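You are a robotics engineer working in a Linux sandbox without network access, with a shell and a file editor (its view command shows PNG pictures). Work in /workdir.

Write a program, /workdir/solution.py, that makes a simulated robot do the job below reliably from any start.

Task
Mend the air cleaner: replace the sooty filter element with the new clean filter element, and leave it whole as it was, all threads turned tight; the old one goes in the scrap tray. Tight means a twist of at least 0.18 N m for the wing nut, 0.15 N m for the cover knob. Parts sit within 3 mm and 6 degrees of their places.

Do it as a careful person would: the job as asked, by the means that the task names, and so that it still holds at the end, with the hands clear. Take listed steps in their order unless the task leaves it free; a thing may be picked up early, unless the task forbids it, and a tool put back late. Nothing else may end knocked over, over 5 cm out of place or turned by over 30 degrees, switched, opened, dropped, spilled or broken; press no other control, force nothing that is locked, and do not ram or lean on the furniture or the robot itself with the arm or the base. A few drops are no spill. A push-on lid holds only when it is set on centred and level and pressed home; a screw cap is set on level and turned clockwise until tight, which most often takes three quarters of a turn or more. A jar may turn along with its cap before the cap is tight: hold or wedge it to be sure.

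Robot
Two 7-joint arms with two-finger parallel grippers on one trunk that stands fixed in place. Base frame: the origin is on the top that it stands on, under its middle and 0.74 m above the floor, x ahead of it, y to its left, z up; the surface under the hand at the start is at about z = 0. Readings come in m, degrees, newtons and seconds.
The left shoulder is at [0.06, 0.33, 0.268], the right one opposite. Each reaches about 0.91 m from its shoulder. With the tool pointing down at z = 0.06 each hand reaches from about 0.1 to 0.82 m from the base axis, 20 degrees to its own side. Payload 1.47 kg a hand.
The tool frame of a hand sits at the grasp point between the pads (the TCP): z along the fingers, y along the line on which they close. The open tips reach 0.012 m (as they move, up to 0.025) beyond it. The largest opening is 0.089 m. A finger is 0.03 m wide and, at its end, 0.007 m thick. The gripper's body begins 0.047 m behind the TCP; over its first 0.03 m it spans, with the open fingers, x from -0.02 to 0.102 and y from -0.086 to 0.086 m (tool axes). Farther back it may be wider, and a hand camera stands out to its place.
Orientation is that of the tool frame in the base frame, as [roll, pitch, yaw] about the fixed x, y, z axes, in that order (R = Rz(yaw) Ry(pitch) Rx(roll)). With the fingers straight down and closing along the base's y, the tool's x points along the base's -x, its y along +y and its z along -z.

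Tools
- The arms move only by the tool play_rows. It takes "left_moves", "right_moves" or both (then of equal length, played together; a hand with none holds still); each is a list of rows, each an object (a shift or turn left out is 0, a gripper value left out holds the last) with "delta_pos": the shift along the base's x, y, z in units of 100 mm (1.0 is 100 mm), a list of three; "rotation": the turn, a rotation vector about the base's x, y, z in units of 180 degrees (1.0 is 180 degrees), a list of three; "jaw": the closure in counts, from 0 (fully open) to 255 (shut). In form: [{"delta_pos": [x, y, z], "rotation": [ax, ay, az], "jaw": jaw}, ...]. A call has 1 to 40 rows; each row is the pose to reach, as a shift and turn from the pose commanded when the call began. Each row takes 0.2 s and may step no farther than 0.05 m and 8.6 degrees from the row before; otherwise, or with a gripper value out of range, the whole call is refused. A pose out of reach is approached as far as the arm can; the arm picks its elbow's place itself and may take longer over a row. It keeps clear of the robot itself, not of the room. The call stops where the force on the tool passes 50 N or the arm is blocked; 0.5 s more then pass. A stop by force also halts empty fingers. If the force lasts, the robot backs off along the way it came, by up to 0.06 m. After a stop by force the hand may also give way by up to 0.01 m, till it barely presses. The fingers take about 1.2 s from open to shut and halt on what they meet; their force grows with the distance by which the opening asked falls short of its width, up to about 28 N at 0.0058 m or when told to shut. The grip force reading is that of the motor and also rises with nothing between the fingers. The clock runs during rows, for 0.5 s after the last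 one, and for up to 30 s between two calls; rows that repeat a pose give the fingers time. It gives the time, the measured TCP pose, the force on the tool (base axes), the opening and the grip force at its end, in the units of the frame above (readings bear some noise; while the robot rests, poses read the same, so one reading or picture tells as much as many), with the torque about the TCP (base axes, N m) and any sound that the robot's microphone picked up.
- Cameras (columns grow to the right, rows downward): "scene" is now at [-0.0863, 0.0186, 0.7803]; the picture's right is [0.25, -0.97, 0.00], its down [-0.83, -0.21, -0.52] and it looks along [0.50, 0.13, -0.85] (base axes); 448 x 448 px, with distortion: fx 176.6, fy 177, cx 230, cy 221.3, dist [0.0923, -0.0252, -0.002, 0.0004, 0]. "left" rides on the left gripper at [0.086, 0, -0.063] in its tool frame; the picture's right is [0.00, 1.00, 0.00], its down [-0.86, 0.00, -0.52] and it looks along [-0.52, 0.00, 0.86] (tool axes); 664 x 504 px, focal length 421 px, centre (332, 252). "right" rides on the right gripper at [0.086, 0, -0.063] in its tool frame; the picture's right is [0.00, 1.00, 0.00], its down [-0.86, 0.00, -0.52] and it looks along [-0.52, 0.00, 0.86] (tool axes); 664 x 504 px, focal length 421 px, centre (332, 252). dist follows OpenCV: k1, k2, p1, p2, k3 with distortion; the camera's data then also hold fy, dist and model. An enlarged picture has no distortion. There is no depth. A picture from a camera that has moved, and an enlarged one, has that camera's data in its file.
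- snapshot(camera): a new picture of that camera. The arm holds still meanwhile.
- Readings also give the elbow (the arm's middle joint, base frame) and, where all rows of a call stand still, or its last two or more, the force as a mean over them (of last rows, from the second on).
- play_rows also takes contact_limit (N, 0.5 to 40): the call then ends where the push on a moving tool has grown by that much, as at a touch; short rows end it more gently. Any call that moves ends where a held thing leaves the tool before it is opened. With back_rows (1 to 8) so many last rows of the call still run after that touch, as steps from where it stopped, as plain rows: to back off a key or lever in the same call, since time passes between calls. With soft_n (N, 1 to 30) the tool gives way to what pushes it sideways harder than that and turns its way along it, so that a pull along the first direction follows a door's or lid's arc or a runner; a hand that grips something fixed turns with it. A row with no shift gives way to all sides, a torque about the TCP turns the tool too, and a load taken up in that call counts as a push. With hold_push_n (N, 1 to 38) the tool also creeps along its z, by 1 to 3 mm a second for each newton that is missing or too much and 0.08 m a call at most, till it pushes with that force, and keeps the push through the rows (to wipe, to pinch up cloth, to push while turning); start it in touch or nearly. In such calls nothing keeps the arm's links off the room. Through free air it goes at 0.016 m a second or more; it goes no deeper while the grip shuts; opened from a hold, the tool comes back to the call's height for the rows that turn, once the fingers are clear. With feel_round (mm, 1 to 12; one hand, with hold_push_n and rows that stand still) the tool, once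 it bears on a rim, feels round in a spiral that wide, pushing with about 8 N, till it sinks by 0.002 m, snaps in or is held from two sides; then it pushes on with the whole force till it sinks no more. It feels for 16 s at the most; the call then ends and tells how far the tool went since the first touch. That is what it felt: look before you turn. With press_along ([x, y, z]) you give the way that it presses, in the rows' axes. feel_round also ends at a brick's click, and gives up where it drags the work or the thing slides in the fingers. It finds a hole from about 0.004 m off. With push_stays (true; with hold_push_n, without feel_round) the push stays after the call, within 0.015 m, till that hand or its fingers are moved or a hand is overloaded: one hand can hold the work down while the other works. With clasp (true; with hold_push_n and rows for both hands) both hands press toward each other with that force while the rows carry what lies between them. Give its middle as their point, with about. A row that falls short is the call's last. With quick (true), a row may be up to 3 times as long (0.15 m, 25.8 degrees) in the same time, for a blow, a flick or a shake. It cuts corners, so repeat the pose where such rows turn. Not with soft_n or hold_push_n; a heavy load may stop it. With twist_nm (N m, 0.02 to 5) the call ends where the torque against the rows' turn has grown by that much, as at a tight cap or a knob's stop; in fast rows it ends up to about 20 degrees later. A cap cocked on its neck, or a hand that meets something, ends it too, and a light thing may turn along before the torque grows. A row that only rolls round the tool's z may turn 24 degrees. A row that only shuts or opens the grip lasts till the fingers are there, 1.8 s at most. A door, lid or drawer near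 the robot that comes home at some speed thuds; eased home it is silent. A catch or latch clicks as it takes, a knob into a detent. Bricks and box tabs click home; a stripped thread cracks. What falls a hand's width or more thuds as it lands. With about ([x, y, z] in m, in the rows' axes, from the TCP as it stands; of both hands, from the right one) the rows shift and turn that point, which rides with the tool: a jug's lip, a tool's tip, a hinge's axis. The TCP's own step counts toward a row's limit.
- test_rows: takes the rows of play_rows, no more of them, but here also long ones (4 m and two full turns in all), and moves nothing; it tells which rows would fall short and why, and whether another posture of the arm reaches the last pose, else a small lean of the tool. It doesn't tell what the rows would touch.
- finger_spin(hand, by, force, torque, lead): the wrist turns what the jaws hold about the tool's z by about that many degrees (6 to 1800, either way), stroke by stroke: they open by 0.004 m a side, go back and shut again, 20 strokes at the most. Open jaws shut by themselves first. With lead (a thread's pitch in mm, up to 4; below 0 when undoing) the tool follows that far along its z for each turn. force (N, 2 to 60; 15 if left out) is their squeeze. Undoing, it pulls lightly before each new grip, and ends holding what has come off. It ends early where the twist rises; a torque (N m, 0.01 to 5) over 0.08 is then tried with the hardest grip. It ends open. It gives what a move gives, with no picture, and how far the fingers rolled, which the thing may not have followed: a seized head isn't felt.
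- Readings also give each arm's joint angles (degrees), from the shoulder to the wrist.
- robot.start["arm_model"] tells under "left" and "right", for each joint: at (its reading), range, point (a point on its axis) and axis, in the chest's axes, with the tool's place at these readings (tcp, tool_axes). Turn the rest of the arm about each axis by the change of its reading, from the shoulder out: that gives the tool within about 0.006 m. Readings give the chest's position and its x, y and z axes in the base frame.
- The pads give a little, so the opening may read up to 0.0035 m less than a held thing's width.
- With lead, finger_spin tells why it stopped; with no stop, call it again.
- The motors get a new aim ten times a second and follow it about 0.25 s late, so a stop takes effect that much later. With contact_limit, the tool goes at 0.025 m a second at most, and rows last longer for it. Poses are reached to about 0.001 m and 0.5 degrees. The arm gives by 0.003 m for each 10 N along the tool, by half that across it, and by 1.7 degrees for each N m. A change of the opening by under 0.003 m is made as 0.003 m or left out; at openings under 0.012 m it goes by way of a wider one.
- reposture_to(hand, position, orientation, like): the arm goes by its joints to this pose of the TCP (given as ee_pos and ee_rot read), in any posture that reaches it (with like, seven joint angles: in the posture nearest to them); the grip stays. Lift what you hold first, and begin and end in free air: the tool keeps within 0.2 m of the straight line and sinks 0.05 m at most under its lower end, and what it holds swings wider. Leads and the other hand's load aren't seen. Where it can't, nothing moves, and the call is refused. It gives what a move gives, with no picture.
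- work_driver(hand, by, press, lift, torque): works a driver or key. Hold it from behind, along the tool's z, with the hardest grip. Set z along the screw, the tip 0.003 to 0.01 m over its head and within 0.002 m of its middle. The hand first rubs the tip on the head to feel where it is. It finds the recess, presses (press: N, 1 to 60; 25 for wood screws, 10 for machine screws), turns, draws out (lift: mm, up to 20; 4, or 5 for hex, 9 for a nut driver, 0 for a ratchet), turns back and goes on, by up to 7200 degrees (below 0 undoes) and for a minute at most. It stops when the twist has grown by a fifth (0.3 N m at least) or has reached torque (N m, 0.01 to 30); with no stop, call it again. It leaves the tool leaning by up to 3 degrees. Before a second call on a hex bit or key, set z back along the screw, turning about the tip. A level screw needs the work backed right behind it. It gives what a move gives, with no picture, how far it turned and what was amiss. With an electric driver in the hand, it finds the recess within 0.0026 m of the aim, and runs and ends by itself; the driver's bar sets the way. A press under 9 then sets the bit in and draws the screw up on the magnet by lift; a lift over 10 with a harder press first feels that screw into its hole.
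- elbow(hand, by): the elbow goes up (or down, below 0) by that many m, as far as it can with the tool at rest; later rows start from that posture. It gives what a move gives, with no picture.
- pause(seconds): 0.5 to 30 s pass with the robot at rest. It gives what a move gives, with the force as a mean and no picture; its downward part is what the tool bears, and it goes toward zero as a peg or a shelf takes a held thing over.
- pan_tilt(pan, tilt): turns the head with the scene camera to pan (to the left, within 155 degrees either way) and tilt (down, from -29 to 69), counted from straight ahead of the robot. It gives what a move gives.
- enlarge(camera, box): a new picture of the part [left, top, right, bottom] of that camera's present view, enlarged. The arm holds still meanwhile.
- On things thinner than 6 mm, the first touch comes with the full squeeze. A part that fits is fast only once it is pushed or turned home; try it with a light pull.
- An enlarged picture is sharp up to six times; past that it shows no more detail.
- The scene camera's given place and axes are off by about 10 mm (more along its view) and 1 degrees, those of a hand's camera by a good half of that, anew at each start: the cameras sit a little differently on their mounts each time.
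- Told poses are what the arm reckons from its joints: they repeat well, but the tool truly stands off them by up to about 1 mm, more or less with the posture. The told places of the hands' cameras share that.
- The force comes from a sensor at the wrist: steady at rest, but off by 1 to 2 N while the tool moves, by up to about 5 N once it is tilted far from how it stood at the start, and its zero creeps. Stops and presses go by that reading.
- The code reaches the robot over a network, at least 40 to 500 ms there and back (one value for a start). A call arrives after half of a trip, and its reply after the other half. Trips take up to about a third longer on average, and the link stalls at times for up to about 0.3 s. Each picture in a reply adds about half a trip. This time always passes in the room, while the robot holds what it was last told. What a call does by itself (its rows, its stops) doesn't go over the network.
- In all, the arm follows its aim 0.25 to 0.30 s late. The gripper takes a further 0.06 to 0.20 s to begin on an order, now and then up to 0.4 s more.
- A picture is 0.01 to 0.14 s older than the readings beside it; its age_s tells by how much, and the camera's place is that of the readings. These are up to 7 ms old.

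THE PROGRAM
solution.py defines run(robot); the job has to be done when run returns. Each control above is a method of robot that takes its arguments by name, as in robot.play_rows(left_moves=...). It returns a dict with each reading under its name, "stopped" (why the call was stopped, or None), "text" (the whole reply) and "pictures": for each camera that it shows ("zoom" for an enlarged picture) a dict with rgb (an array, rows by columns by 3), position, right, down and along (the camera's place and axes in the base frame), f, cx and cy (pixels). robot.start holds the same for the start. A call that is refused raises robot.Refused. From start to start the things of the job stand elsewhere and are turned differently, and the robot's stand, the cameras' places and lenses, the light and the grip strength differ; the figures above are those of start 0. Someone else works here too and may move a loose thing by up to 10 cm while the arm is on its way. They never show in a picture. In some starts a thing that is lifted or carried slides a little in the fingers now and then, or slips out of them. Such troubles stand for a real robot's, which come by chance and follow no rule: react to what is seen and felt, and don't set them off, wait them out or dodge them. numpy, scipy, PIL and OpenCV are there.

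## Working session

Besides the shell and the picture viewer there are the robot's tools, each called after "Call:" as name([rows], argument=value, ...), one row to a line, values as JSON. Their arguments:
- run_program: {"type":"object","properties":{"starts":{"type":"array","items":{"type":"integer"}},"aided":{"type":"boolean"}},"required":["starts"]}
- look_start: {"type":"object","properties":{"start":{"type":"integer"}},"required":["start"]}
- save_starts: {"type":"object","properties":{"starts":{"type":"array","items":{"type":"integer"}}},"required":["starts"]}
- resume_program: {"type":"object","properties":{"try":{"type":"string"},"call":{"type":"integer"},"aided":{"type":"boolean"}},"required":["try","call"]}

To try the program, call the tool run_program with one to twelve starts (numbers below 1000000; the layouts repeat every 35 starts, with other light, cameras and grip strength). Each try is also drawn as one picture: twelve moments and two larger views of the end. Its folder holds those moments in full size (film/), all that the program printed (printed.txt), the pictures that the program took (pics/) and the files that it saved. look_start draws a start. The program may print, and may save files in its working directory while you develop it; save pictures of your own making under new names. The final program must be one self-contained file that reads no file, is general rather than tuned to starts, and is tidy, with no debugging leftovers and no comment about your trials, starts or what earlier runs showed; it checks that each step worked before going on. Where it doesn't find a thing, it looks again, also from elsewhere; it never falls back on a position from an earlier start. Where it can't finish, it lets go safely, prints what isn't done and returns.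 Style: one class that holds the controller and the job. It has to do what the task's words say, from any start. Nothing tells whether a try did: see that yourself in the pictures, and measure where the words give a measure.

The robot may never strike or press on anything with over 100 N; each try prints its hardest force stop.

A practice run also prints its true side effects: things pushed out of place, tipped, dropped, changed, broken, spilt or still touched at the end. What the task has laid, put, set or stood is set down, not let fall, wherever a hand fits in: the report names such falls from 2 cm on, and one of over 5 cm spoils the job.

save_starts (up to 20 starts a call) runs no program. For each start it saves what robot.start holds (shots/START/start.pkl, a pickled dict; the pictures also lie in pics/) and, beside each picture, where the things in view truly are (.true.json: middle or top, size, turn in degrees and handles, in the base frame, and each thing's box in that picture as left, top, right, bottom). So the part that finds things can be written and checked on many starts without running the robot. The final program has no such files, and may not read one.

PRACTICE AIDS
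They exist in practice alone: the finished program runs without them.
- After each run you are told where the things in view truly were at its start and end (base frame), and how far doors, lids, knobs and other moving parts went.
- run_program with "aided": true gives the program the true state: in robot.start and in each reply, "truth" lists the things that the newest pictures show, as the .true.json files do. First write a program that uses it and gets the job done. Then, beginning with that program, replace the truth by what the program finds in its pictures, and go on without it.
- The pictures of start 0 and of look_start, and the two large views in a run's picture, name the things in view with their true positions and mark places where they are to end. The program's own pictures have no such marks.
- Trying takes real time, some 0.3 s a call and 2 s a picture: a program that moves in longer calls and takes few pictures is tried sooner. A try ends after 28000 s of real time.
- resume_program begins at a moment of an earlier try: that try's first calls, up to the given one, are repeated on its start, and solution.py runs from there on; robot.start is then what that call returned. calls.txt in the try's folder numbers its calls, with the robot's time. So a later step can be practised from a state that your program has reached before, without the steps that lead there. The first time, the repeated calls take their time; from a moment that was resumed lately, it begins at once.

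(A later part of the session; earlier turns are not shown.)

```bash
cd /workdir; ls; ls src dev; wc -l src/*.py; cat src/70_fitting.py src/65_placing.py
```

```text
dev
mont.py
pics
runs
shots
solution.py
src
src_v1
src_v2
src_v3
src_v4
src_v5
start0
tab.py
dev:
build.sh
cache
cam0.py
d_drop.py
d_full.py
d_log.py
d_mem.py
d_survey.py
d_sv.py
d_t.py
d_x.py
diag.py
diag2.py
diag3.py
ed.py
eff.py
ev0.py
evi.py
evl.py
evs.py
fits.py
held.pkl
held.py
insp.pkl
insp.py
kin0.py
lay.py
lib0.py
logs.py
logs2.py
mk.sh
mkres.py
mock.py
mockall.sh
ov.py
ov2.py
plan.py
sheet.py
show.py
shp.py
sol_v1.py
sum.sh
t1.py
t10.py
t11.py
t12.py
t13.py
t14.py
t15.py
t16.py
t17.py
t18.py
t19.py
t2.py
t20.py
t3.py
t30.py
t31.py
t32.py
t33.py
t34.py
t35.py
t36.py
t37.py
t38.py
t39.py
t4.py
t40.py
t41.py
t42.py
t5.py
t6.py
t7.py
t8.py
t9.py
tab2.py
truth.pkl
truth0.pkl
views.py

src:
00_head.py
05_parts.py
10_init.py
20_motion.py
30_vision.py
35_edges.py
40_survey.py
50_fallen.py
60_taking.py
65_placing.py
70_fitting.py
80_job.py
90_run.py
    57 src/00_head.py
   154 src/05_parts.py
    31 src/10_init.py
   479 src/20_motion.py
   175 src/30_vision.py
   165 src/35_edges.py
   215 src/40_survey.py
   264 src/50_fallen.py
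   204 src/60_taking.py
   109 src/65_placing.py
   126 src/70_fitting.py
   100 src/80_job.py
     8 src/90_run.py
  2087 total

    # ------------------------------------------------------------------ fitting parts

    def seat_of(self, name, yaw):
        """Where a part belongs on the cleaner; the sleeve has to follow the element."""
        below = self.stack.get("new element", np.eye(4)) if name == "sleeve" else np.eye(4)
        return self.things["cleaner"] @ self.upright(below, PARTS[name]["seat"]) @ self.frame(yaw=yaw)

    def seated(self, name):
        """Whether a part on the cleaner was last seen at its seat."""
        x, y, z, yaw, pitch, roll = self.numbers_of(self.stack[name])
        turn = 0.0 if "twist" in PARTS[name] else self.wrap(yaw, 180)
        return (np.linalg.norm([x, y, z - PARTS[name]["seat"]]) < 0.0027
                and np.linalg.norm([turn, pitch, roll]) < 4.5)

    def fit(self, hand):
        """Put the load on the cleaner, screw it tight if it has a thread, and check how it sits."""
        name = self.loads[hand][0]
        part, threaded = PARTS[name], "twist" in PARTS[name]
        if self.askew(hand):
            self.set_aside(hand, hand)
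            return False
        yaws = range(0, 360, 15) if threaded else (0, 180)
        low = np.array([self.station_for(hand, self.seat_of(name, yaw)) for yaw in yaws])
        high = low + UP * (CLEAR_Z - part["seat"])
        stops = (high, low, low - HALF_TURN, high - HALF_TURN) if threaded else (high, low)
        prices = (0, 8) if name in self.grasps else 0
        k, view = self.carry(hand, np.stack(stops, axis=1), ("cleaner",), prices)
        if view is None or self.askew(hand):
            return False
        self.sight_cleaner(view)
        seat = self.seat_of(name, yaws[k])
        if threaded:
            seat = seat @ self.frame(yaw=low[k, 3] - self.station_for(hand, seat)[3])
        goal = self.station_for(hand, seat)
        self.move(hand, [*goal[:2], high[k, 2], *goal[3:]])
        short = self.lower(hand, goal[2] + 0.0045 * threaded, 0.183 - part["seat"])
        if short > 0.003 or threaded and not self.screw_on(hand, name, seat):
            self.move_to_height(hand, high[k, 2], step=0.01)
            return False
        self.let_go(hand, part["opening"], CLEAR_Z + 0.02)
        self.stack[name] = np.linalg.inv(self.things["cleaner"]) @ seat
        return self.sight_on_cleaner(self.look(hand), name) and self.seated(name)

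    # ------------------------------------------------------------------ threads

    def roll(self, hand, turn, lead=0.0, **options):
        """Turn the hand about the upright through its grasp point, following a thread."""
        here = self.plumb(*self.station(hand)[:4])
        goal = here + self.plumb(0, 0, lead * turn / 360, turn)
        return self.play(hand, self.line(here, goal, turn=23), **options)

    def wind(self, hand, start, turn, **options):
        """Turn a part on its thread, and shift start towards where the stud draws the hand."""
        done = self.roll(hand, turn, LEAD, **options)
        start[:2] += np.clip((self.tool(hand)[:2, 3] - start[:2]) / 2, -0.001, 0.001)
        return done

    def regrip(self, hand, name, start, turn):
        """Let go of a threaded part, roll back by about this turn to start, and shut the jaws."""
        here = self.station(hand)
        centred = self.plumb(*start[:3], here[3])
        back = self.plumb(*start[:3], here[3] + turn + self.wrap(start[3] - here[3] - turn))
        self.play(hand, [PARTS[name]["opening"], *self.line(here, centred),
                         *self.line(centred, back, turn=23), 0.0])

    def on_thread(self, hand):
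        """Whether what the jaws hold resists a light pull."""
        force, height, z = self.force(hand)[2], self.tool(hand)[2, 3], self.station(hand)[2]
        self.move_to_height(hand, z + 0.003)
        resists = self.force(hand)[2] < force - 2.5 and self.tool(hand)[2, 3] < height + 0.0007
        resists = resists or not self.move_to_height(hand, z + 0.008, step=0.002, contact_limit=4)
        if resists:
            self.move_to_height(hand, z)
        return resists

    def unscrew(self, hand, name):
        """Undo a thread by half turns, till a light pull lifts the part."""
        start = self.station(hand)
        ahead = (self.yaw_of(self.place_of(name)) - start[3]) % PARTS[name]["period"]
        self.roll(hand, ahead)
        self.set_jaws(hand, 0.0)
        for count in range(25):
            if not (self.wind(hand, start, 180 if count else 180 - ahead) and self.feels(hand)):
                return False
            if not self.on_thread(hand):
                return True
            start[2] += LEAD / 2 * (count < 13)
            self.regrip(hand, name, start, -180)
        return False

    def twist(self, hand):
        return self.state[hand + "_ft_torque"][2]

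    def start_thread(self, hand, seat):
        """Turn the load half round about its own axis; tell whether its thread has taken."""
        circle = np.array([self.station_for(hand, seat @ self.frame(yaw=-yaw))
                           for yaw in np.arange(0, 181, 7.5)])
        circle[:, 2] = self.station(hand)[2] - 0.0007
        for _ in range(2):
            self.play(hand, circle)
            if self.on_thread(hand):
                return True
            self.play(hand, circle[::-1] + 0.002 * UP)
        return False

    def screw_on(self, hand, name, seat):
        """Run the load down its thread by half turns and tighten it by small ones. The twist is
        read right after each of those, since the pads creep, and judged by the last three."""
        start = self.plumb(*seat[:2, 3], seat[2, 3] + PARTS[name]["grip"] + 0.001, self.station(hand)[3])
        if not self.start_thread(hand, seat):
            return False
        idle = []
        for _ in range(24):
            self.regrip(hand, name, start, 180)
            idle.append(self.twist(hand))
            if self.wind(hand, start, -180, twist_nm=0.12):
                continue
            twists = [0.0, 0.0]
            while (left := 90 + self.wrap(self.station(hand)[3] - start[3] + 90)) > 2:
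                if not self.roll(hand, -min(left, 4)):
                    return False
                twists.append(self.twist(hand) - np.median(idle))
                if np.mean(twists[-3:]) > PARTS[name]["twist"]:
                    return True
        return False

    # ------------------------------------------------------------------ setting parts down

    def station_for(self, hand, pose):
        """The station at which the load has this pose."""
        return self.station_at(pose @ np.linalg.inv(self.loads[hand][1]))

    def lower(self, hand, z, guarded):
        """Sink till the load touches, which is expected at height z. Returns how much higher it
        did; the last stretch is gone with a light touch."""
        sinking = self.station(hand)[2] < z + guarded or self.move_to_height(hand, z + guarded)
        if sinking and self.move_to_height(hand, z + 0.006, step=0.004, contact_limit=4):
            self.move_to_height(hand, z - 0.005, step=0.002, contact_limit=3)
        self.check_load()
        return self.station(hand)[2] - z

    def let_go(self, hand, opening, height):
        """Open the jaws and rise to a height, with the hand upright again if it leant but little."""
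        self.loads[hand] = None
        self.set_jaws(hand, opening)
        clear = self.backed_off(self.station(hand), RETREAT)
        self.move(hand, clear, step=0.012)
        tilted = self.tilt_of(self.frame(*clear)) > 10
        self.move(hand, [*clear[:2], max(height, clear[2]), clear[3], *clear[4:] * tilted])

    def set_down(self, hand, pose):
        """Rest the load on the table or in the tray, at a pose under the hand, and let go of it."""
        name, goal, hover = self.loads[hand][0], self.station_for(hand, pose), self.station(hand)[2]
        self.move(hand, [*goal[:2], hover, *goal[3:]])
        if self.lower(hand, goal[2], 0.035) > 0.016:
            self.move_to_height(hand, hover)
            self.shun(pose)
            return False
        opening = self.spans[hand] + 0.016 if self.askew(hand) else PARTS[name]["opening"]
        self.let_go(hand, opening, goal[2] + 0.08)
        self.things[name] = pose
        return True

    def drop_paths(self, grip, poses):
        """The paths on which a hand looks at these places, sets a part down there and leaves."""
        low = np.array([self.station_at(pose @ grip) for pose in poses])
        return np.stack([low + 0.21 * UP, low, [self.backed_off(each, RETREAT) for each in low]], axis=1)

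    def resting_pose(self, hand):
        name, held = self.loads[hand]
        return self.rightest(name, np.linalg.inv(held), self.spans[hand])

    def set_aside(self, hand, heir=None):
        """Set the load down on bare table, where the heir, if there is one, can take it upright.
        What can't be held upright is left leaning so that it tips onto its foot."""
        name, held = self.loads[hand]
        spots, lie = self.spots({hand, heir or hand}, name), self.resting_pose(hand)
        for first in range(0, len(spots), 6):
            offers = [(self.frame(*spot, yaw), price)
                      for spot, price in spots[first:first + 6] for yaw in range(0, 360, 45)]
            if heir:
                offers = self.within_reach(heir, name, offers)
            if not offers:
                continue
            poses, prices = zip(*offers)
            k, view = self.carry(hand, self.drop_paths(lie @ np.linalg.inv(held), poses), prices=prices)
            if view:
                self.note_table(view)
                if self.at(self.leeway(name), poses[k][:3, 3]) < 0.004:
                    return False
                if not self.set_down(hand, poses[k] @ self.resting_pose(hand)):
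                    return False
                if self.fallen(self.things[name]) or not self.sight_on_table(self.look(hand), name):
                    self.find(hand, name)
                return True
        return False

    def within_reach(self, hand, name, offers):
        """Those of the offered poses at which a hand could take a part, priced by its effort."""
        paths = [self.grasp_paths(name, pose)[0] for pose, _ in offers]
        choices = self.best_postures(hand, np.concatenate(paths),
                                     self.hand_balls(PARTS[name]["opening"]), height=SAFE_Z,
                                     other_posture=self.rests.get(self.other(hand)))
        efforts = {k // len(paths[0]): cost for k, _, cost in reversed(choices)}
        return [(offers[k][0], offers[k][1] + cost) for k, cost in efforts.items()]

    def tray_poses(self):
        return [self.things["tray"] @ self.frame(x, y, TRAY_FLOOR + 0.0008 * abs(tilt), yaw + flip, tilt)
                for x, y, yaw, tilt in IN_TRAY for flip in (0, 180)]

    def scrap(self, hand):
        """Stand the load in the scrap tray, and check that it is in there."""
        (name, held), before = self.loads[hand], self.things["tray"]
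        if self.askew(hand):
            self.set_aside(hand, hand)
            return False
        prices = np.repeat(np.abs(IN_TRAY) @ (60, 60, 0.05, 0.3), 2)
        k, view = self.carry(hand, self.drop_paths(np.linalg.inv(held), self.tray_poses()),
                             ("tray",), prices)
        if view is None:
            return False
        if not self.sight_on_table(view, "tray"):
            self.find(hand, "tray")
            return False
        if (abs(self.wrap(self.yaw_of(self.things["tray"]) - self.yaw_of(before))) > 25
                or not self.set_down(hand, self.tray_poses()[k])):
            return False
        self.things[name] = self.upright(self.things[name], TRAY_FLOOR)
        view = self.look(hand)
        for each in ("tray", name):
            if not self.sight_on_table(view, each):
                self.find(hand, each)
        cloud = self.apply(np.linalg.inv(self.things["tray"]) @ self.place_of(name), self.shape(name)[2])
        return bool(np.all(np.abs(cloud[:, :2]) < np.array(PARTS["tray"]["size"][:2]) / 2 + 0.004))
```

```bash
cd /workdir; cat src/00_head.py src/05_parts.py src/10_init.py src/20_motion.py
```

```text
"""Mend the air cleaner: take it apart, swap the filter element and build it up again.

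Lengths are in metres and angles in degrees, joint angles in radians. A "station" is a pose of a
hand: x, y, z, yaw, lean (about the line on which the jaws close) and roll; with neither lean nor
roll it points straight down.
"""
import contextlib
import itertools
import re
from collections import Counter, namedtuple

import cv2
import numpy as np
from scipy.optimize import least_squares
from scipy.spatial.transform import Rotation

SIDE = {"left": 1, "right": -1}
OPEN = 0.0888
SAFE_Z = 0.37
AMPLE = 0.025
SCANT = 0.002
FLIP = np.diag([1.0, -1.0, -1.0, 1.0])
# A way to take a part: the tool's pose in the part's frame, the part's breadth there, the opening
# of the jaws, and how much it is disliked.
Grip = namedtuple("Grip", "pose span opening price")

# The right arm with its forearm folded down, as rows of balls: link, first and last centre as
# seen from the shoulder, radius, count. The left arm is its mirror image.
ARM_BALLS = (
    (0, (0, 0, -0.19), (0, 0, -0.11), 0.063, 3),
    (0, (0, 0, -0.235), (0, 0, -0.235), 0.075, 1),
    (0, (-0.065, 0, -0.235), (-0.065, 0, -0.235), 0.04, 1),
    (1, (0, 0, -0.07), (0, -0.01, 0), 0.064, 3),
    (2, (0, 0.08, -0.005), (0, 0.08, 0.095), 0.061, 3),
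    (2, (0, 0.035, 0.12), (0, 0, 0.16), 0.052, 2),
    (3, (0, 0, 0.22), (0.0525, 0, 0.293), 0.054, 3),
    (4, (0.0525, -0.07, 0.293), (0.125, -0.065, 0.205), 0.05, 3),
    (4, (0.13, -0.02, 0.19), (0.13, 0, 0.14), 0.048, 2),
    (5, (0.13, 0, 0.09), (0.13, -0.06, 0.015), 0.04, 3),
    (5, (0.13, -0.055, -0.0495), (0.13, -0.055, -0.0495), 0.044, 1),
    (6, (0.13, 0.005, -0.0495), (0.206, 0, -0.04), 0.046, 3),
    (6, (0.206, 0, -0.085), (0.206, 0, -0.125), 0.043, 2),
)
# The gripper's body and camera in the tool frame: centre and radius.
HAND_BALLS = (
    (0, 0.025, -0.075, 0.032), (0, -0.025, -0.075, 0.032), (0, 0.02, -0.12, 0.039),
    (0, -0.02, -0.12, 0.039), (0.094, 0, -0.08, 0.021), (0.06, 0, -0.11, 0.015),
    (-0.038, 0, -0.1, 0.025),
)
# The camera mast as rounded boxes: centre, half sizes, rounding, lean about y.
MAST = (
    ((0, 0, 0.03), (0, 0, 0.03), 0.053, 0), ((-0.027, 0, 0.092), (0.09, 0.021, 0.003), 0.008, 0),
    ((-0.088, 0, 0.395), (0, 0, 0.31), 0.024, -14.7), ((-0.15, 0, 0.81), (0, 0, 0.02), 0.1, 0),
)
# The joint angles that are preferred, and the price per radian of straying from each.
WORKING = np.radians([0, -10, 0, 115, 0, 70, 0]), np.array([0, 0, 0.5, 0, 0.5, 0, 0.25])
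RESTING = np.radians([-135, 14, 100, 85, 0, 100, 0]), np.array([6, 12, 0, 0, 0, 0, 0.25])

# What the things look like, each in a frame under its middle with x along its length.
#   size:    length, breadth and height
#   boxes:   rounded boxes that the arms keep clear of, where the size alone is too coarse
#   solids:  bodies lofted through level oval rings (height, half length, half breadth,
#            squareness); some have a hole, six lobes, ragged edges or a pose of their own
#   colours: ovals on which a colour is expected: colour, height, half length, half breadth,
#            squareness and optionally a shift along y
#   score:   how well the colours have to match
#   period:  the turn after which it looks the same
# and how the loose ones are handled.
#   seat:    height of its foot on the cleaner
#   grip:    height of the grasp point over its foot
#   span:    its breadth between the jaws, which open to "opening" for it
#   soft:    whether the jaws have to stop short so as not to crush it
#   yaws:    the turns of the hand, against the part's own, with which it can be taken
#   slack:   how far off its middle it may be taken
#   play:    how far it can turn between the shut jaws
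#   lies:    the rolls, besides upright and upside down, in which it can come to rest
#   twist:   the torque, in N m, to which its thread is tightened
ELEMENT = {
    "size": (0.1, 0.052, 0.048),
    "solids": ({"rings": ((0, 0.0497, 0.0262, 2.7), (0.004, 0.0497, 0.0262, 2.7))},
               {"rings": ((0.004, 0.042, 0.018, 2.7), (0.044, 0.042, 0.018, 2.7)), "ragged": True},
               {"rings": ((0.0439, 0.0437, 0.0202, 2.7), (0.0486, 0.0424, 0.0187, 2.7)),
                "hole": (0.0299, 0.0109, 2.7)}),
    "colours": (("dark", 0.047, 0.04, 0.016, 2.7), ("dark", 0.004, 0.045, 0.021, 2.7),
                ("around", 0.0, 0.06, 0.036, 2.7), ("around", 0.047, 0.054, 0.03, 2.7)),
    "score": 0.44, "period": 180, "lies": (99,),
    "seat": 0.078, "grip": 0.056, "span": 0.04, "opening": 0.058, "yaws": (0, 180), "slack": 0.031}
WING = ((-0.0018, 0.0078, 0.0046, 3), (0.0018, 0.0078, 0.0046, 3))
PARTS = {
    "cleaner": {
        "size": (0.17, 0.11, 0.187),
        "boxes": (((0, 0, 0.003), (0.085, 0.055, 0.003), 0.0, 0),
                  ((0, 0, 0.04), (0.05, 0.025, 0.033), 0.015, 0),
                  ((0, 0, 0.12), (0, 0, 0.052), 0.006, 0)),
        "solids": ({"rings": ((0.0055, 0.0847, 0.0548, 60),)},
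                   *({"rings": ((0.0092, 0.0042, 0.0042, 2),), "at": (x, y)}
                     for x in (0.0727, -0.0727) for y in (0.0428, -0.0428)),
                   {"rings": ((0.0764, 0.0639, 0.04, 2.7),)},
                   {"rings": ((0.0846, 0.0639, 0.04, 2.7),), "hole": (0.062, 0.0381, 2.7)},
                   {"rings": ((0.078, 0.0289, 0.0104, 2.7), (0.0847, 0.0265, 0.0082, 2.7))}),
        "colours": (("red", 0.09, 0.052, 0.028, 2.7), ("red", 0.125, 0.052, 0.028, 2.7),
                    ("red", 0.16, 0.022, 0.022, 2), ("base", 0.005, 0.077, 0.048, 9),
                    ("around", 0.0, 0.098, 0.068, 9)),
        "score": 0.3, "period": 180},
    "leaflet": {
        "size": (0.42, 0.193, 0.265),
        "boxes": (((0, -0.025, 0.132), (0.21, 0.001, 0.15), 0.015, -28),
                  ((0, 0, 0), (0.21, 0.097, 0.003), 0.005, 0),
                  ((0, 0.02, 0.07), (0.13, 0.05, 0.07), 0.005, 0)),
        "solids": ({"rings": ((0, 0.21, 0.15, 60),), "at": (0, -0.025, 0.1325, 0, 0, 62)},),
        "colours": (("paper", 0.002, 0.195, 0.085, 9), ("paper", 0.09, 0.195, 0.001, 9, -0.048),
                    ("paper", 0.18, 0.195, 0.001, 9, 0.0), ("paper", 0.25, 0.195, 0.001, 9, 0.038),
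                    ("around", 0.0, 0.235, 0.12, 9)),
        "score": 0.42, "period": 360},
    "next bench": {"size": (0.6, 0.2, 0.27)},
    "tray": {
        "size": (0.16, 0.12, 0.026),
        "boxes": (*(((x, 0, 0.013), (0.001, 0.06, 0.013), 0.0, 0) for x in (0.079, -0.079)),
                  *(((0, y, 0.013), (0.08, 0.001, 0.013), 0.0, 0) for y in (0.059, -0.059))),
        "solids": ({"rings": ((0.002, 0.08, 0.06, 60), (0.026, 0.08, 0.06, 60))},),
        "colours": (("pale", 0.004, 0.06, 0.04, 9), ("pale", 0.02, 0.068, 0.048, 9),
                    ("pale", 0.01, 0.03, 0.02, 2), ("around", 0.0, 0.093, 0.073, 9),
                    ("around", 0.026, 0.093, 0.073, 9)),
        "score": 0.55, "period": 180},
    "new element": ELEMENT,
    "old element": ELEMENT,
    "sleeve": {
        "size": (0.104, 0.056, 0.041),
        "solids": ({"rings": ((0, 0.052, 0.028, 2.7),), "hole": (0.0463, 0.0224, 2.7)},
                   {"rings": ((0, 0.052, 0.028, 2.7), (0.041, 0.052, 0.028, 2.7)),
                    "hole": (0.0463, 0.0224, 2.7), "ragged": True},
                   {"rings": ((0.041, 0.052, 0.028, 2.7),), "hole": (0.0446, 0.0207, 2.7)}),
        "colours": (("green", 0.04, 0.048, 0.024, 2.7), ("green", 0.01, 0.048, 0.024, 2.7),
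                    ("around", 0.0, 0.064, 0.04, 2.7), ("around", 0.04, 0.062, 0.038, 2.7)),
        "score": 0.45, "period": 180, "lies": (90,), "soft": True,
        "seat": 0.082, "grip": 0.049, "span": 0.056, "opening": 0.075, "yaws": (0, 180)},
    "plate": {
        "size": (0.1, 0.052, 0.013),
        "solids": ({"rings": ((0, 0.05, 0.026, 2.7),)},
                   {"rings": ((-0.0002, 0.004, 0.004, 2),)},
                   {"rings": ((0.0037, 0.05, 0.026, 2.7),)},
                   {"rings": ((0.0037, 0.012, 0.012, 2), (0.013, 0.012, 0.012, 2))}),
        "colours": (("pale", 0.004, 0.044, 0.021, 2.7), ("dark", 0.01, 0.008, 0.008, 2),
                    ("around", 0.0, 0.06, 0.036, 2.7)),
        "score": 0.45, "period": 180, "lies": (), "play": 20,
        "seat": 0.126, "grip": 0.0305, "span": 0.024, "opening": 0.04, "yaws": range(0, 360, 45)},
    "nut": {
        "size": (0.04, 0.017, 0.02),
        "solids": ({"rings": ((0, 0.0083, 0.0083, 2), (0.0122, 0.007, 0.007, 2)),
                    "hole": (0.0042, 0.0042, 2)},
                   {"rings": WING, "at": (0.0132, 0, 0.0118, 0, -50, 90)},
                   {"rings": WING, "at": (-0.0132, 0, 0.0118, 180, -50, 90)}),
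        "colours": (("steel", 0.012, 0.0056, 0.0056, 2), ("steel", 0.014, 0.016, 0.0005, 2),
                    ("around", 0.0, 0.028, 0.02, 2)),
        "score": 0.4, "period": 180, "lies": (96,), "twist": 0.27, "play": 25,
        "seat": 0.139, "grip": 0.028, "span": 0.016, "opening": 0.05, "yaws": (0, 180)},
    "cover": {
        "size": (0.12, 0.072, 0.089),
        "boxes": (((0, 0, 0.03), (0.042, 0.018, 0.015), 0.02, 0),
                  ((0, 0, 0.06), (0.012, 0.012, 0.016), 0.015, 0)),
        "solids": ({"rings": ((0, 0.0596, 0.0357, 2.7), (0.0532, 0.0596, 0.0357, 2.7),
                              (0.0663, 0.0271, 0.0271, 2), (0.086, 0.0262, 0.0262, 2),
                              (0.089, 0.0246, 0.0246, 2))},),
        "colours": (("red", 0.012, 0.052, 0.028, 2.7), ("red", 0.047, 0.052, 0.028, 2.7),
                    ("red", 0.082, 0.022, 0.022, 2), ("around", 0.0, 0.072, 0.048, 2.7)),
        "score": 0.45, "period": 180, "lies": (90,), "play": 20,
        "seat": 0.078, "grip": 0.092, "span": 0.053, "opening": 0.075, "yaws": range(0, 360, 45)},
    "knob": {
        "size": (0.034, 0.031, 0.02),
        "solids": ({"rings": ((0, 0.008, 0.008, 2),), "hole": (0.003, 0.003, 2)},
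                   {"rings": ((0.001, 0.008, 0.008, 2), (0.0077, 0.008, 0.008, 2)), "ragged": True},
                   {"rings": ((0.0077, 0.016, 0.016, 2), (0.0179, 0.016, 0.016, 2),
                              (0.0201, 0.0141, 0.0141, 2)), "lobes": 0.065},),
        "colours": (("dark", 0.018, 0.012, 0.012, 2), ("dark", 0.01, 0.012, 0.012, 2),
                    ("around", 0.014, 0.025, 0.025, 2)),
        "score": 0.45, "period": 60, "lies": (49, 90), "twist": 0.24,
        "seat": 0.167, "grip": 0.0275, "span": 0.0305, "opening": 0.046, "yaws": range(0, 360, 60)},
}
# Stations of the left hand for resting, standing by and surveying; the right hand's mirror them.
RESTS = ((0.34, 0.64, 0.46, 25), (0.34, 0.64, 0.46, 60))
STANDBY = ((0.38, 0.4, 0.46, 10), (0.45, 0.25, 0.46, -10), (0.3, 0.55, 0.46, 40),
           (0.2, 0.02, 0.44, -60), (0.18, 0.62, 0.44, 60))
OUTLOOKS = (((0.52, 0.14, 0.48, 10), (0.17, 0.0, 0.48, 90)),
            ((0.25, 0.14, 0.48, 0), (0.05, 0.62, 0.46, 90)),
            ((0.4, 0.3, 0.48, 90), (0.35, 0.2, 0.48, -90)))
UPRIGHT = (0,)
LEANS = (0, 20, -20, 40, -40, 60, -60)
STEEPEST = 62
TOPPLED = 12
ALOFT = 0.05
# The lines along which the jaws may close on a fallen part: yaw and roll in the part's frame.
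JAW_LINES = (*((yaw, 0) for yaw in range(0, 180, 30)), (0, 90))
UP = np.array([0, 0, 1, 0, 0, 0])
HALF_TURN = np.array([0, 0, 0, 180, 0, 0])
PADS = 0.018
RETREAT = 0.06
DETOUR = 7
# Ways to bring the old element down on the tray's floor: x, y, yaw and tilt.
IN_TRAY = (*((0, 0, yaw, tilt) for yaw in (0, 25, -25, 50, -50) for tilt in (0, 12, -12)),
           *((x, y, 0, 0) for x in (0.018, -0.018) for y in (0.016, -0.016)))
TRAY_FLOOR = 0.004
WORK_AREA = (-0.5, -0.8, 0.8, 0.8)
CELL = 0.01
CLEAR_Z = 0.212
LEAD = 0.0008
AS_FOUND = ("old element", "sleeve", "plate", "nut", "cover", "knob")
AS_LEFT = ("new element", *AS_FOUND[1:])
SURE = 0.4
# How far the cleaner may be off before and after a camera has been calibrated.
COARSE = (0.025, 0.025, 0.014, 16, 1.5, 1.5)
FINE = (0.004, 0.004, 0.003, 1, 0.6, 0.6)


class AirCleanerJob:
    """Controller for both arms, and the job that it does with them."""

    class Slipped(Exception):
        """A load has left the jaws."""

    def __init__(self, robot):
        self.robot = robot
        self.state = dict(robot.start)
        self.random = np.random.default_rng(0)
        self.aim = {hand: self.tool(hand) for hand in SIDE}
        self.arms = {}                      # kinematic model of each arm
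        self.lenses = {}                    # where each camera is told to sit on its hand
        self.mounts = {}                    # how it truly sits, as seen from there
        self.sightings = {}                 # what each camera has seen of the cleaner
        self.wood = {}                      # the table's colour in each camera
        self.shapes = {}                    # edges and solids of the parts
        self.bare = None                    # map of the bare table
        self.brink = None                   # map of how easily a dropped part would leave it
        self.things = {}                    # poses of what stands on the table
        self.stack = {name: self.frame(z=PARTS[name]["seat"]) for name in AS_FOUND}
        self.loads = dict.fromkeys(SIDE)    # what each hand holds: name and pose in the tool frame
        self.spans = dict.fromkeys(SIDE)    # how broad that is between the jaws
        self.grasps = {}                    # the turn of the hand with which a part came off
        self.rests = {}                     # the posture in which each arm last rested
        self.undone = ["old element", *AS_LEFT]
        for hand in SIDE:
            self.build_arm(hand)

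    # ------------------------------------------------------------------ geometry

    @staticmethod
    def wrap(angle, period=360.0):
        return (angle + period / 2) % period - period / 2

    @staticmethod
    def frame(x=0.0, y=0.0, z=0.0, yaw=0.0, pitch=0.0, roll=0.0):
        pose = np.eye(4)
        pose[:3, :3] = Rotation.from_euler("xyz", [roll, pitch, yaw], degrees=True).as_matrix()
        pose[:3, 3] = x, y, z
        return pose

    @staticmethod
    def numbers_of(pose):
        """The x, y, z, yaw, pitch and roll of a pose."""
        return np.append(pose[:3, 3], Rotation.from_matrix(pose[:3, :3]).as_euler("ZYX", degrees=True))

    @staticmethod
    def apply(pose, points):
        return np.asarray(points) @ pose[:3, :3].T + pose[:3, 3]

    @staticmethod
    def yaw_of(pose):
        return float(np.degrees(np.arctan2(pose[1, 0], pose[0, 0])))

    def tool_frame(self, station):
        return self.frame(*station) @ FLIP

    def station_at(self, tool):
        return self.numbers_of(tool @ FLIP)

    @staticmethod
    def plumb(x, y, z, yaw):
        """The station of a hand that points straight down."""
        return np.array([x, y, z, yaw, 0, 0])

    @staticmethod
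    def tilt_of(pose):
        return float(np.degrees(np.arccos(np.clip(pose[2, 2], -1, 1))))

    @staticmethod
    def tip_reach(width):
        """How far the finger tips reach beyond the grasp point at this opening."""
< truncated lines 287-445 >
...ink, [4, 5, 7], [0.08, 0.05, 0.01])
        gap = np.minimum(gap, lowest[:, moving & body].min(axis=1))
        gap = np.minimum(gap, self.ball_gaps(centres[:, far], radii[far],
                                             centres[:, near], radii[near]))
        others, other_radii, _ = self.balls_now(self.other(hand), other_posture)
        return np.minimum(gap, self.ball_gaps(flat, radii[moving], others.astype(np.float32),
                                              other_radii))

    @staticmethod
    def judge(gaps, leaving):
        """The least gap and the cost of each track. An arm may leave a place that is too narrow."""
        if leaving:
            fading = np.maximum(0, 1 - np.arange(len(gaps)) / 6)[:, None]
            gaps = gaps + fading * np.maximum(0, 3 * SCANT - gaps[0])
        crowding = np.maximum(0, 1 - gaps / AMPLE) ** 2
        return gaps.min(axis=0), 10 * (crowding.mean(axis=0) + crowding.max(axis=0))

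    def rehearse(self, hand, postures, paths, tool_balls, ignore=(), other_posture=None,
                 leaving=False):
        """Follow a batch of paths in thought: the last postures, least gaps and costs."""
        track, jerk = [postures], [np.zeros(len(postures))]
        for begin, end in zip(paths.transpose(1, 0, 2), paths.transpose(1, 0, 2)[1:]):
            count = int(np.ceil(np.abs((end - begin) / [0.035, 0.035, 0.04, 20, 9, 9]).max() - 1e-6))
            for share in np.arange(1, count + 1) / max(count, 1):
                for _ in range(2):
                    postures, error = self.step_towards(hand, postures,
                                                        begin + share * (end - begin))
                swing = np.abs(postures - track[-1])[:, :6].max(axis=1)
                jerk.append(np.maximum(swing / 0.55, error / 0.015))
                track.append(postures)
        gaps = self.clearance(hand, np.concatenate(track), tool_balls, ignore, other_posture)
        gaps = np.minimum(gaps.reshape(len(track), -1), 0.05 * (1 - np.array(jerk)))
        gaps, costs = self.judge(gaps, leaving)
        return postures, gaps, costs + self.exposure(hand, paths)

    def exposure(self, hand, paths):
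        """The price of carrying a load on these paths where, if it slipped, it would be lost."""
        if not self.loads[hand]:
            return 0.0
        risks = self.at(self.brink, np.linspace(paths[:, :-1], paths[:, 1:], 8)).mean(axis=0)
        return 15 * np.sum(risks * (0.04 + np.linalg.norm(np.diff(paths[..., :3], axis=1), axis=2)), axis=1)

    # ------------------------------------------------------------------ commands

    def call(self, control, **arguments):
        reply = getattr(self.robot, control)(**arguments)
        if "time" in reply:
            self.state.update(reply)
        if "left the tool" in (reply.get("stopped") or ""):
            self.check_load()
        return reply

    @staticmethod
    def other(hand):
        return "left" if hand == "right" else "right"

    def posture(self, hand):
        return np.radians(self.state[hand + "_joint angles"])

    def width(self, hand):
        return self.state[hand + "_width"]

    def force(self, hand):
        return np.array(self.state[hand + "_wrist_force"])

    def tool(self, hand):
        roll, pitch, yaw = self.state[hand + "_ee_rot"]
        return self.frame(*self.state[hand + "_ee_pos"], yaw, pitch, roll)

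    def station(self, hand):
        """The station that the hand was last sent to."""
        return self.station_at(self.aim[hand])

    def rows(self, hand, steps):
        """A row for each step, which is a station or an opening of the jaws, and the last pose."""
        origin = pose = self.aim[hand]
        rows, last = [], np.zeros(3)
        for step in steps:
            pose = pose if np.isscalar(step) else self.tool_frame(step)
            turn = Rotation.from_matrix(pose[:3, :3] @ origin[:3, :3].T).as_rotvec() / np.pi
            if np.linalg.norm(turn - last) > 1:
                turn *= 1 - 2 / np.linalg.norm(turn)
            last = turn
            rows.append({"delta_pos": (10 * (pose[:3, 3] - origin[:3, 3])).round(6).tolist(),
                         "rotation": turn.round(6).tolist()})
            if np.isscalar(step):
                rows[-1]["jaw"] = int(np.clip(round(255 * (1 - step / OPEN)), 0, 255))
        return {hand + "_moves": rows}, pose

    def play(self, hand, steps, **options):
        """Go through some steps; tell whether all of them were reached."""
        for first in range(0, len(steps), 40):
            rows, pose = self.rows(hand, steps[first:first + 40])
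            reply = self.call("play_rows", **rows, **options)
            if reply["stopped"] or "out of reach" in reply["text"]:
                self.aim[hand] = self.tool(hand)
                return False
            self.aim[hand] = pose
        return True

    def first_fault(self, hand, path):
        """The first leg of a path that the robot says it can't follow, or None."""
        legs = [self.line(begin, end, 0.3, 45) for begin, end in zip(path, path[1:])]
        rows, _ = self.rows(hand, [step for leg in legs for step in leg][:40])
        try:
            fault = re.search(r"fall short: row (\d+)", self.call("test_rows", **rows)["text"])
        except self.robot.Refused:
            return None
        return fault and int(np.searchsorted(np.cumsum([len(leg) for leg in legs]), int(fault[1])))

    @staticmethod
    def line(begin, end, step=0.04, turn=8.0):
        span = np.subtract(end, begin)
        angle = np.hypot(abs(span[3]) + abs(span[5]), span[4])
        count = int(np.ceil(max(np.linalg.norm(span[:3]) / step, angle / turn, 1)))
        return [begin + span * k / count for k in range(1, count + 1)]

    def move(self, hand, station, step=0.04, **options):
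        """Go straight to a station, turning the short way round."""
        here, goal = self.station(hand), np.array(station, float)
        goal[3] = here[3] + self.wrap(goal[3] - here[3])
        return self.play(hand, self.line(here, goal, step), **options)

    def move_to_height(self, hand, z, **options):
        goal = self.station(hand)
        goal[2] = z
        return self.move(hand, goal, **options)

    def set_jaws(self, hand, width):
        self.play(hand, [width])
        return self.width(hand)

    def reposture(self, hand, station, posture):
        x, y, z, yaw, lean, roll = map(float, station)
        try:
            reply = self.call("reposture_to", hand=hand, position=[x, y, z],
                              orientation=[self.wrap(roll + 180), lean, self.wrap(yaw)],
                              like=np.degrees(posture).tolist())
        except self.robot.Refused:
            return False
        self.aim[hand] = self.tool(hand) if reply["stopped"] else self.tool_frame(station)
        return not reply["stopped"]

    def swing(self, hand, station, posture, halvings=3):
        """Go to a station by the joints. A wide arc is halved, or the robot would take a detour."""
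        sweep = np.linspace(self.posture(hand), posture, 9)
        tools = self.tools(hand, sweep)
        arc = tools[:, :3, 3]
        bulge = np.linalg.norm(arc - np.linspace(arc[0], arc[-1], 9), axis=1).max()
        if halvings and (bulge > 0.17 or arc[:, 2].min() < arc[[0, -1], 2].min() - 0.04):
            return (self.swing(hand, self.station_at(tools[4]), sweep[4], halvings - 1)
                    and self.swing(hand, station, posture, halvings - 1))
        return self.reposture(hand, station, posture)

    # ------------------------------------------------------------------ planning

    def best_postures(self, hand, options, tool_balls, ignore=(), height=0.0, prices=0.0,
                      liking=WORKING, other_posture=None):
        """Postures from which the options can be done, best first: option, posture and cost."""
        tops = options[:, 0].copy()
        tops[:, 2] = np.maximum(tops[:, 2], height)
        postures, index = self.postures_at(hand, tops, max(24, 240 // len(options)))
        if not len(index):
            return []
        paths = np.concatenate([tops[:, None], options], axis=1)[index]
        _, gaps, costs = self.rehearse(hand, postures, paths, tool_balls, ignore, other_posture)
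        costs += np.abs(postures - liking[0]) @ liking[1] + (np.zeros(len(options)) + prices)[index]
        return [(index[k], postures[k], costs[k]) for k in np.argsort(costs) if gaps[k] > SCANT]

    def best_route(self, hand, options, prices, tool_balls, ignore, detours):
        """The best way by rows to one of the options: cost, gap, option and path, whose fifth
        station is the option's first. Each is tried straight, and then come random detours."""
        here = self.station(hand)
        tries = np.arange(4 * len(options) + detours)
        index, goals = tries % len(options), options[tries % len(options)]
        turns = self.wrap(goals[:, 0, 3] - here[3])
        turns -= np.copysign(360, turns) * (tries // len(options) % 2) * (np.abs(turns) > 60)
        goals[..., 3] += (here[3] + turns - goals[:, 0, 3])[:, None]
        paths = np.linspace(here, goals[:, 0], 3, axis=1)[:, [0, 0, 1, 2, 2]]
        paths[:, 1:4, 2] = paths[..., 2].max(axis=1, keepdims=True)
        paths[:, 1:4, 2] += 0.06 * (tries // len(options) // 2 % 2)[:, None]
        scale = self.random.uniform(size=(detours, 1, 1)) * [0.12, 0.12, 0.08, 50, 0, 0]
        paths[len(paths) - detours:, 1:4] += scale * self.random.normal(size=(detours, 3, 6))
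        paths[:, 1:4, 2] = np.maximum(paths[:, 1:4, 2], paths[:, [0, 4], 2].min(axis=1)[:, None])
        postures = np.tile(self.posture(hand), (len(paths), 1))
        postures, gaps, costs = self.rehearse(hand, postures, paths, tool_balls, leaving=True)
        _, end_gaps, end_costs = self.rehearse(hand, postures, goals, tool_balls, ignore)
        legs = np.diff(paths, axis=1)
        costs += np.maximum(np.linalg.norm(legs[..., :3], axis=2) / 0.2,
                            np.abs(legs[..., 3]) / 40).sum(axis=1) / 2
        costs += end_costs + prices[index] + 0.5 * np.abs(postures[:, [2, 4]]).sum(axis=1)
        gaps = np.minimum(gaps, end_gaps)
        best = np.argmin(costs + 1e3 * (gaps < SCANT))
        return costs[best], gaps[best], index[best], np.vstack([paths[best], goals[best, 1:]])

    def follow(self, hand, path):
        """Go along a route, coming to rest only at its first and last corner."""
        for legs in (path[:2], path[1:4], path[3:5]):
            steps = [step for begin, end in zip(legs, legs[1:]) for step in self.line(begin, end)]
            if np.ptp(legs, axis=0).max() > 1e-3 and not self.play(hand, steps):
                return False
        return True

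    def go_by_rows(self, hand, options, tool_balls):
        _, gap, _, path = self.best_route(hand, options, np.zeros(len(options)), tool_balls, (), 100)
        return gap > SCANT and self.follow(hand, path)

    def change_posture(self, hand, choices, options, tool_balls, height):
        """Go by the joints, above everything on the table, to one of the chosen postures."""
        here = self.station(hand)
        if here[2] < height - 0.01:
            tops = np.array([[self.plumb(here[0] + x, here[1] + y, height, here[3])]
                             for x, y in itertools.product((0, 0.09, -0.09), repeat=2)])
            if not self.go_by_rows(hand, tops, tool_balls):
                return False
        choices = choices[:80]
        start, goals = self.posture(hand), np.array([posture for _, posture, _ in choices])
        sweeps = np.linspace(start, goals, 25)
        gaps = self.clearance(hand, sweeps.reshape(-1, 7), tool_balls).reshape(sweeps.shape[:2])
        gaps, costs = self.judge(gaps, True)
        costs += [cost for _, _, cost in choices] + 0.5 * np.abs(goals - start).sum(axis=1)
        costs += 3 * (np.abs(goals[:, 1]) < 0.14)
        arcs = self.tools(hand, sweeps[::3].reshape(-1, 7))[:, :3, 3].reshape(-1, len(goals), 3)
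        costs += self.exposure(hand, arcs.transpose(1, 0, 2))
        for k in [k for k in np.argsort(costs) if gaps[k] > SCANT][:4]:
            goal = options[choices[k][0], 0].copy()
            goal[2] = max(goal[2], height)
            if self.swing(hand, goal, goals[k]):
                return True
            if np.abs(self.posture(hand) - start).max() > 0.05:
                break
        return False

    def approach(self, hand, options, width=None, ignore=(), prices=0.0):
        """Take the hand to the first station of one of the options, each a short path that it has
        to be able to follow from there. Returns the option's number, or None."""
        options = np.array(options, float)
        prices, load = np.zeros(len(options)) + prices, self.loads[hand]
        tool_balls = self.hand_balls(self.width(hand) if width is None else width, load)
        height = SAFE_Z + (max(0.0, load[1][2, 3] - 0.025) if load else 0.0)
        changes, blocked = 0, False
        for _ in range(7):
            for detours in (0, 300):
                cost, gap, k, path = self.best_route(hand, options, prices, tool_balls, ignore, detours)
                enough = 0.6 * AMPLE if np.ptp(path[:5, :3], axis=0).max() > 0.01 else 2 * SCANT
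                poor = blocked or gap < enough or prices[k] > prices.min() + 6
                poor = poor or not detours and np.any(self.exposure(hand, path[None, :5]) > 4)
                if not poor:
                    break
            if changes < 3 and (gap < SCANT or blocked or poor and not changes):
                choices = self.best_postures(hand, options, tool_balls, ignore, height, prices)
                if choices and (gap < SCANT or choices[0][2] + 7 * (not blocked) < cost):
                    changes, blocked = changes + 1, False
                    if not self.change_posture(hand, choices, options, tool_balls, height):
                        self.swing_to(hand, self.mirrored(hand, STANDBY))
                    continue
            if gap < SCANT:
                return None
            fault = self.first_fault(hand, path) if gap < AMPLE else None
            if fault is None and self.follow(hand, path):
                return k
            blocked = True
            prices[k] += 8 if fault is not None and fault > 3 else 2
        return None

    def swing_to(self, hand, stations, liking=WORKING):
        """Take a hand to one of some high stations, in a roomy posture."""
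        options = np.array(stations, float)[:, None]
        tool_balls = self.hand_balls(self.width(hand), self.loads[hand])
        choices = self.best_postures(hand, options, tool_balls, liking=liking)
        if choices and self.change_posture(hand, choices, options, tool_balls, SAFE_Z):
            return True
        if not self.go_by_rows(hand, options, tool_balls):
            return False
        if choices:
            self.change_posture(hand, choices, options, tool_balls, SAFE_Z)
        return True
```

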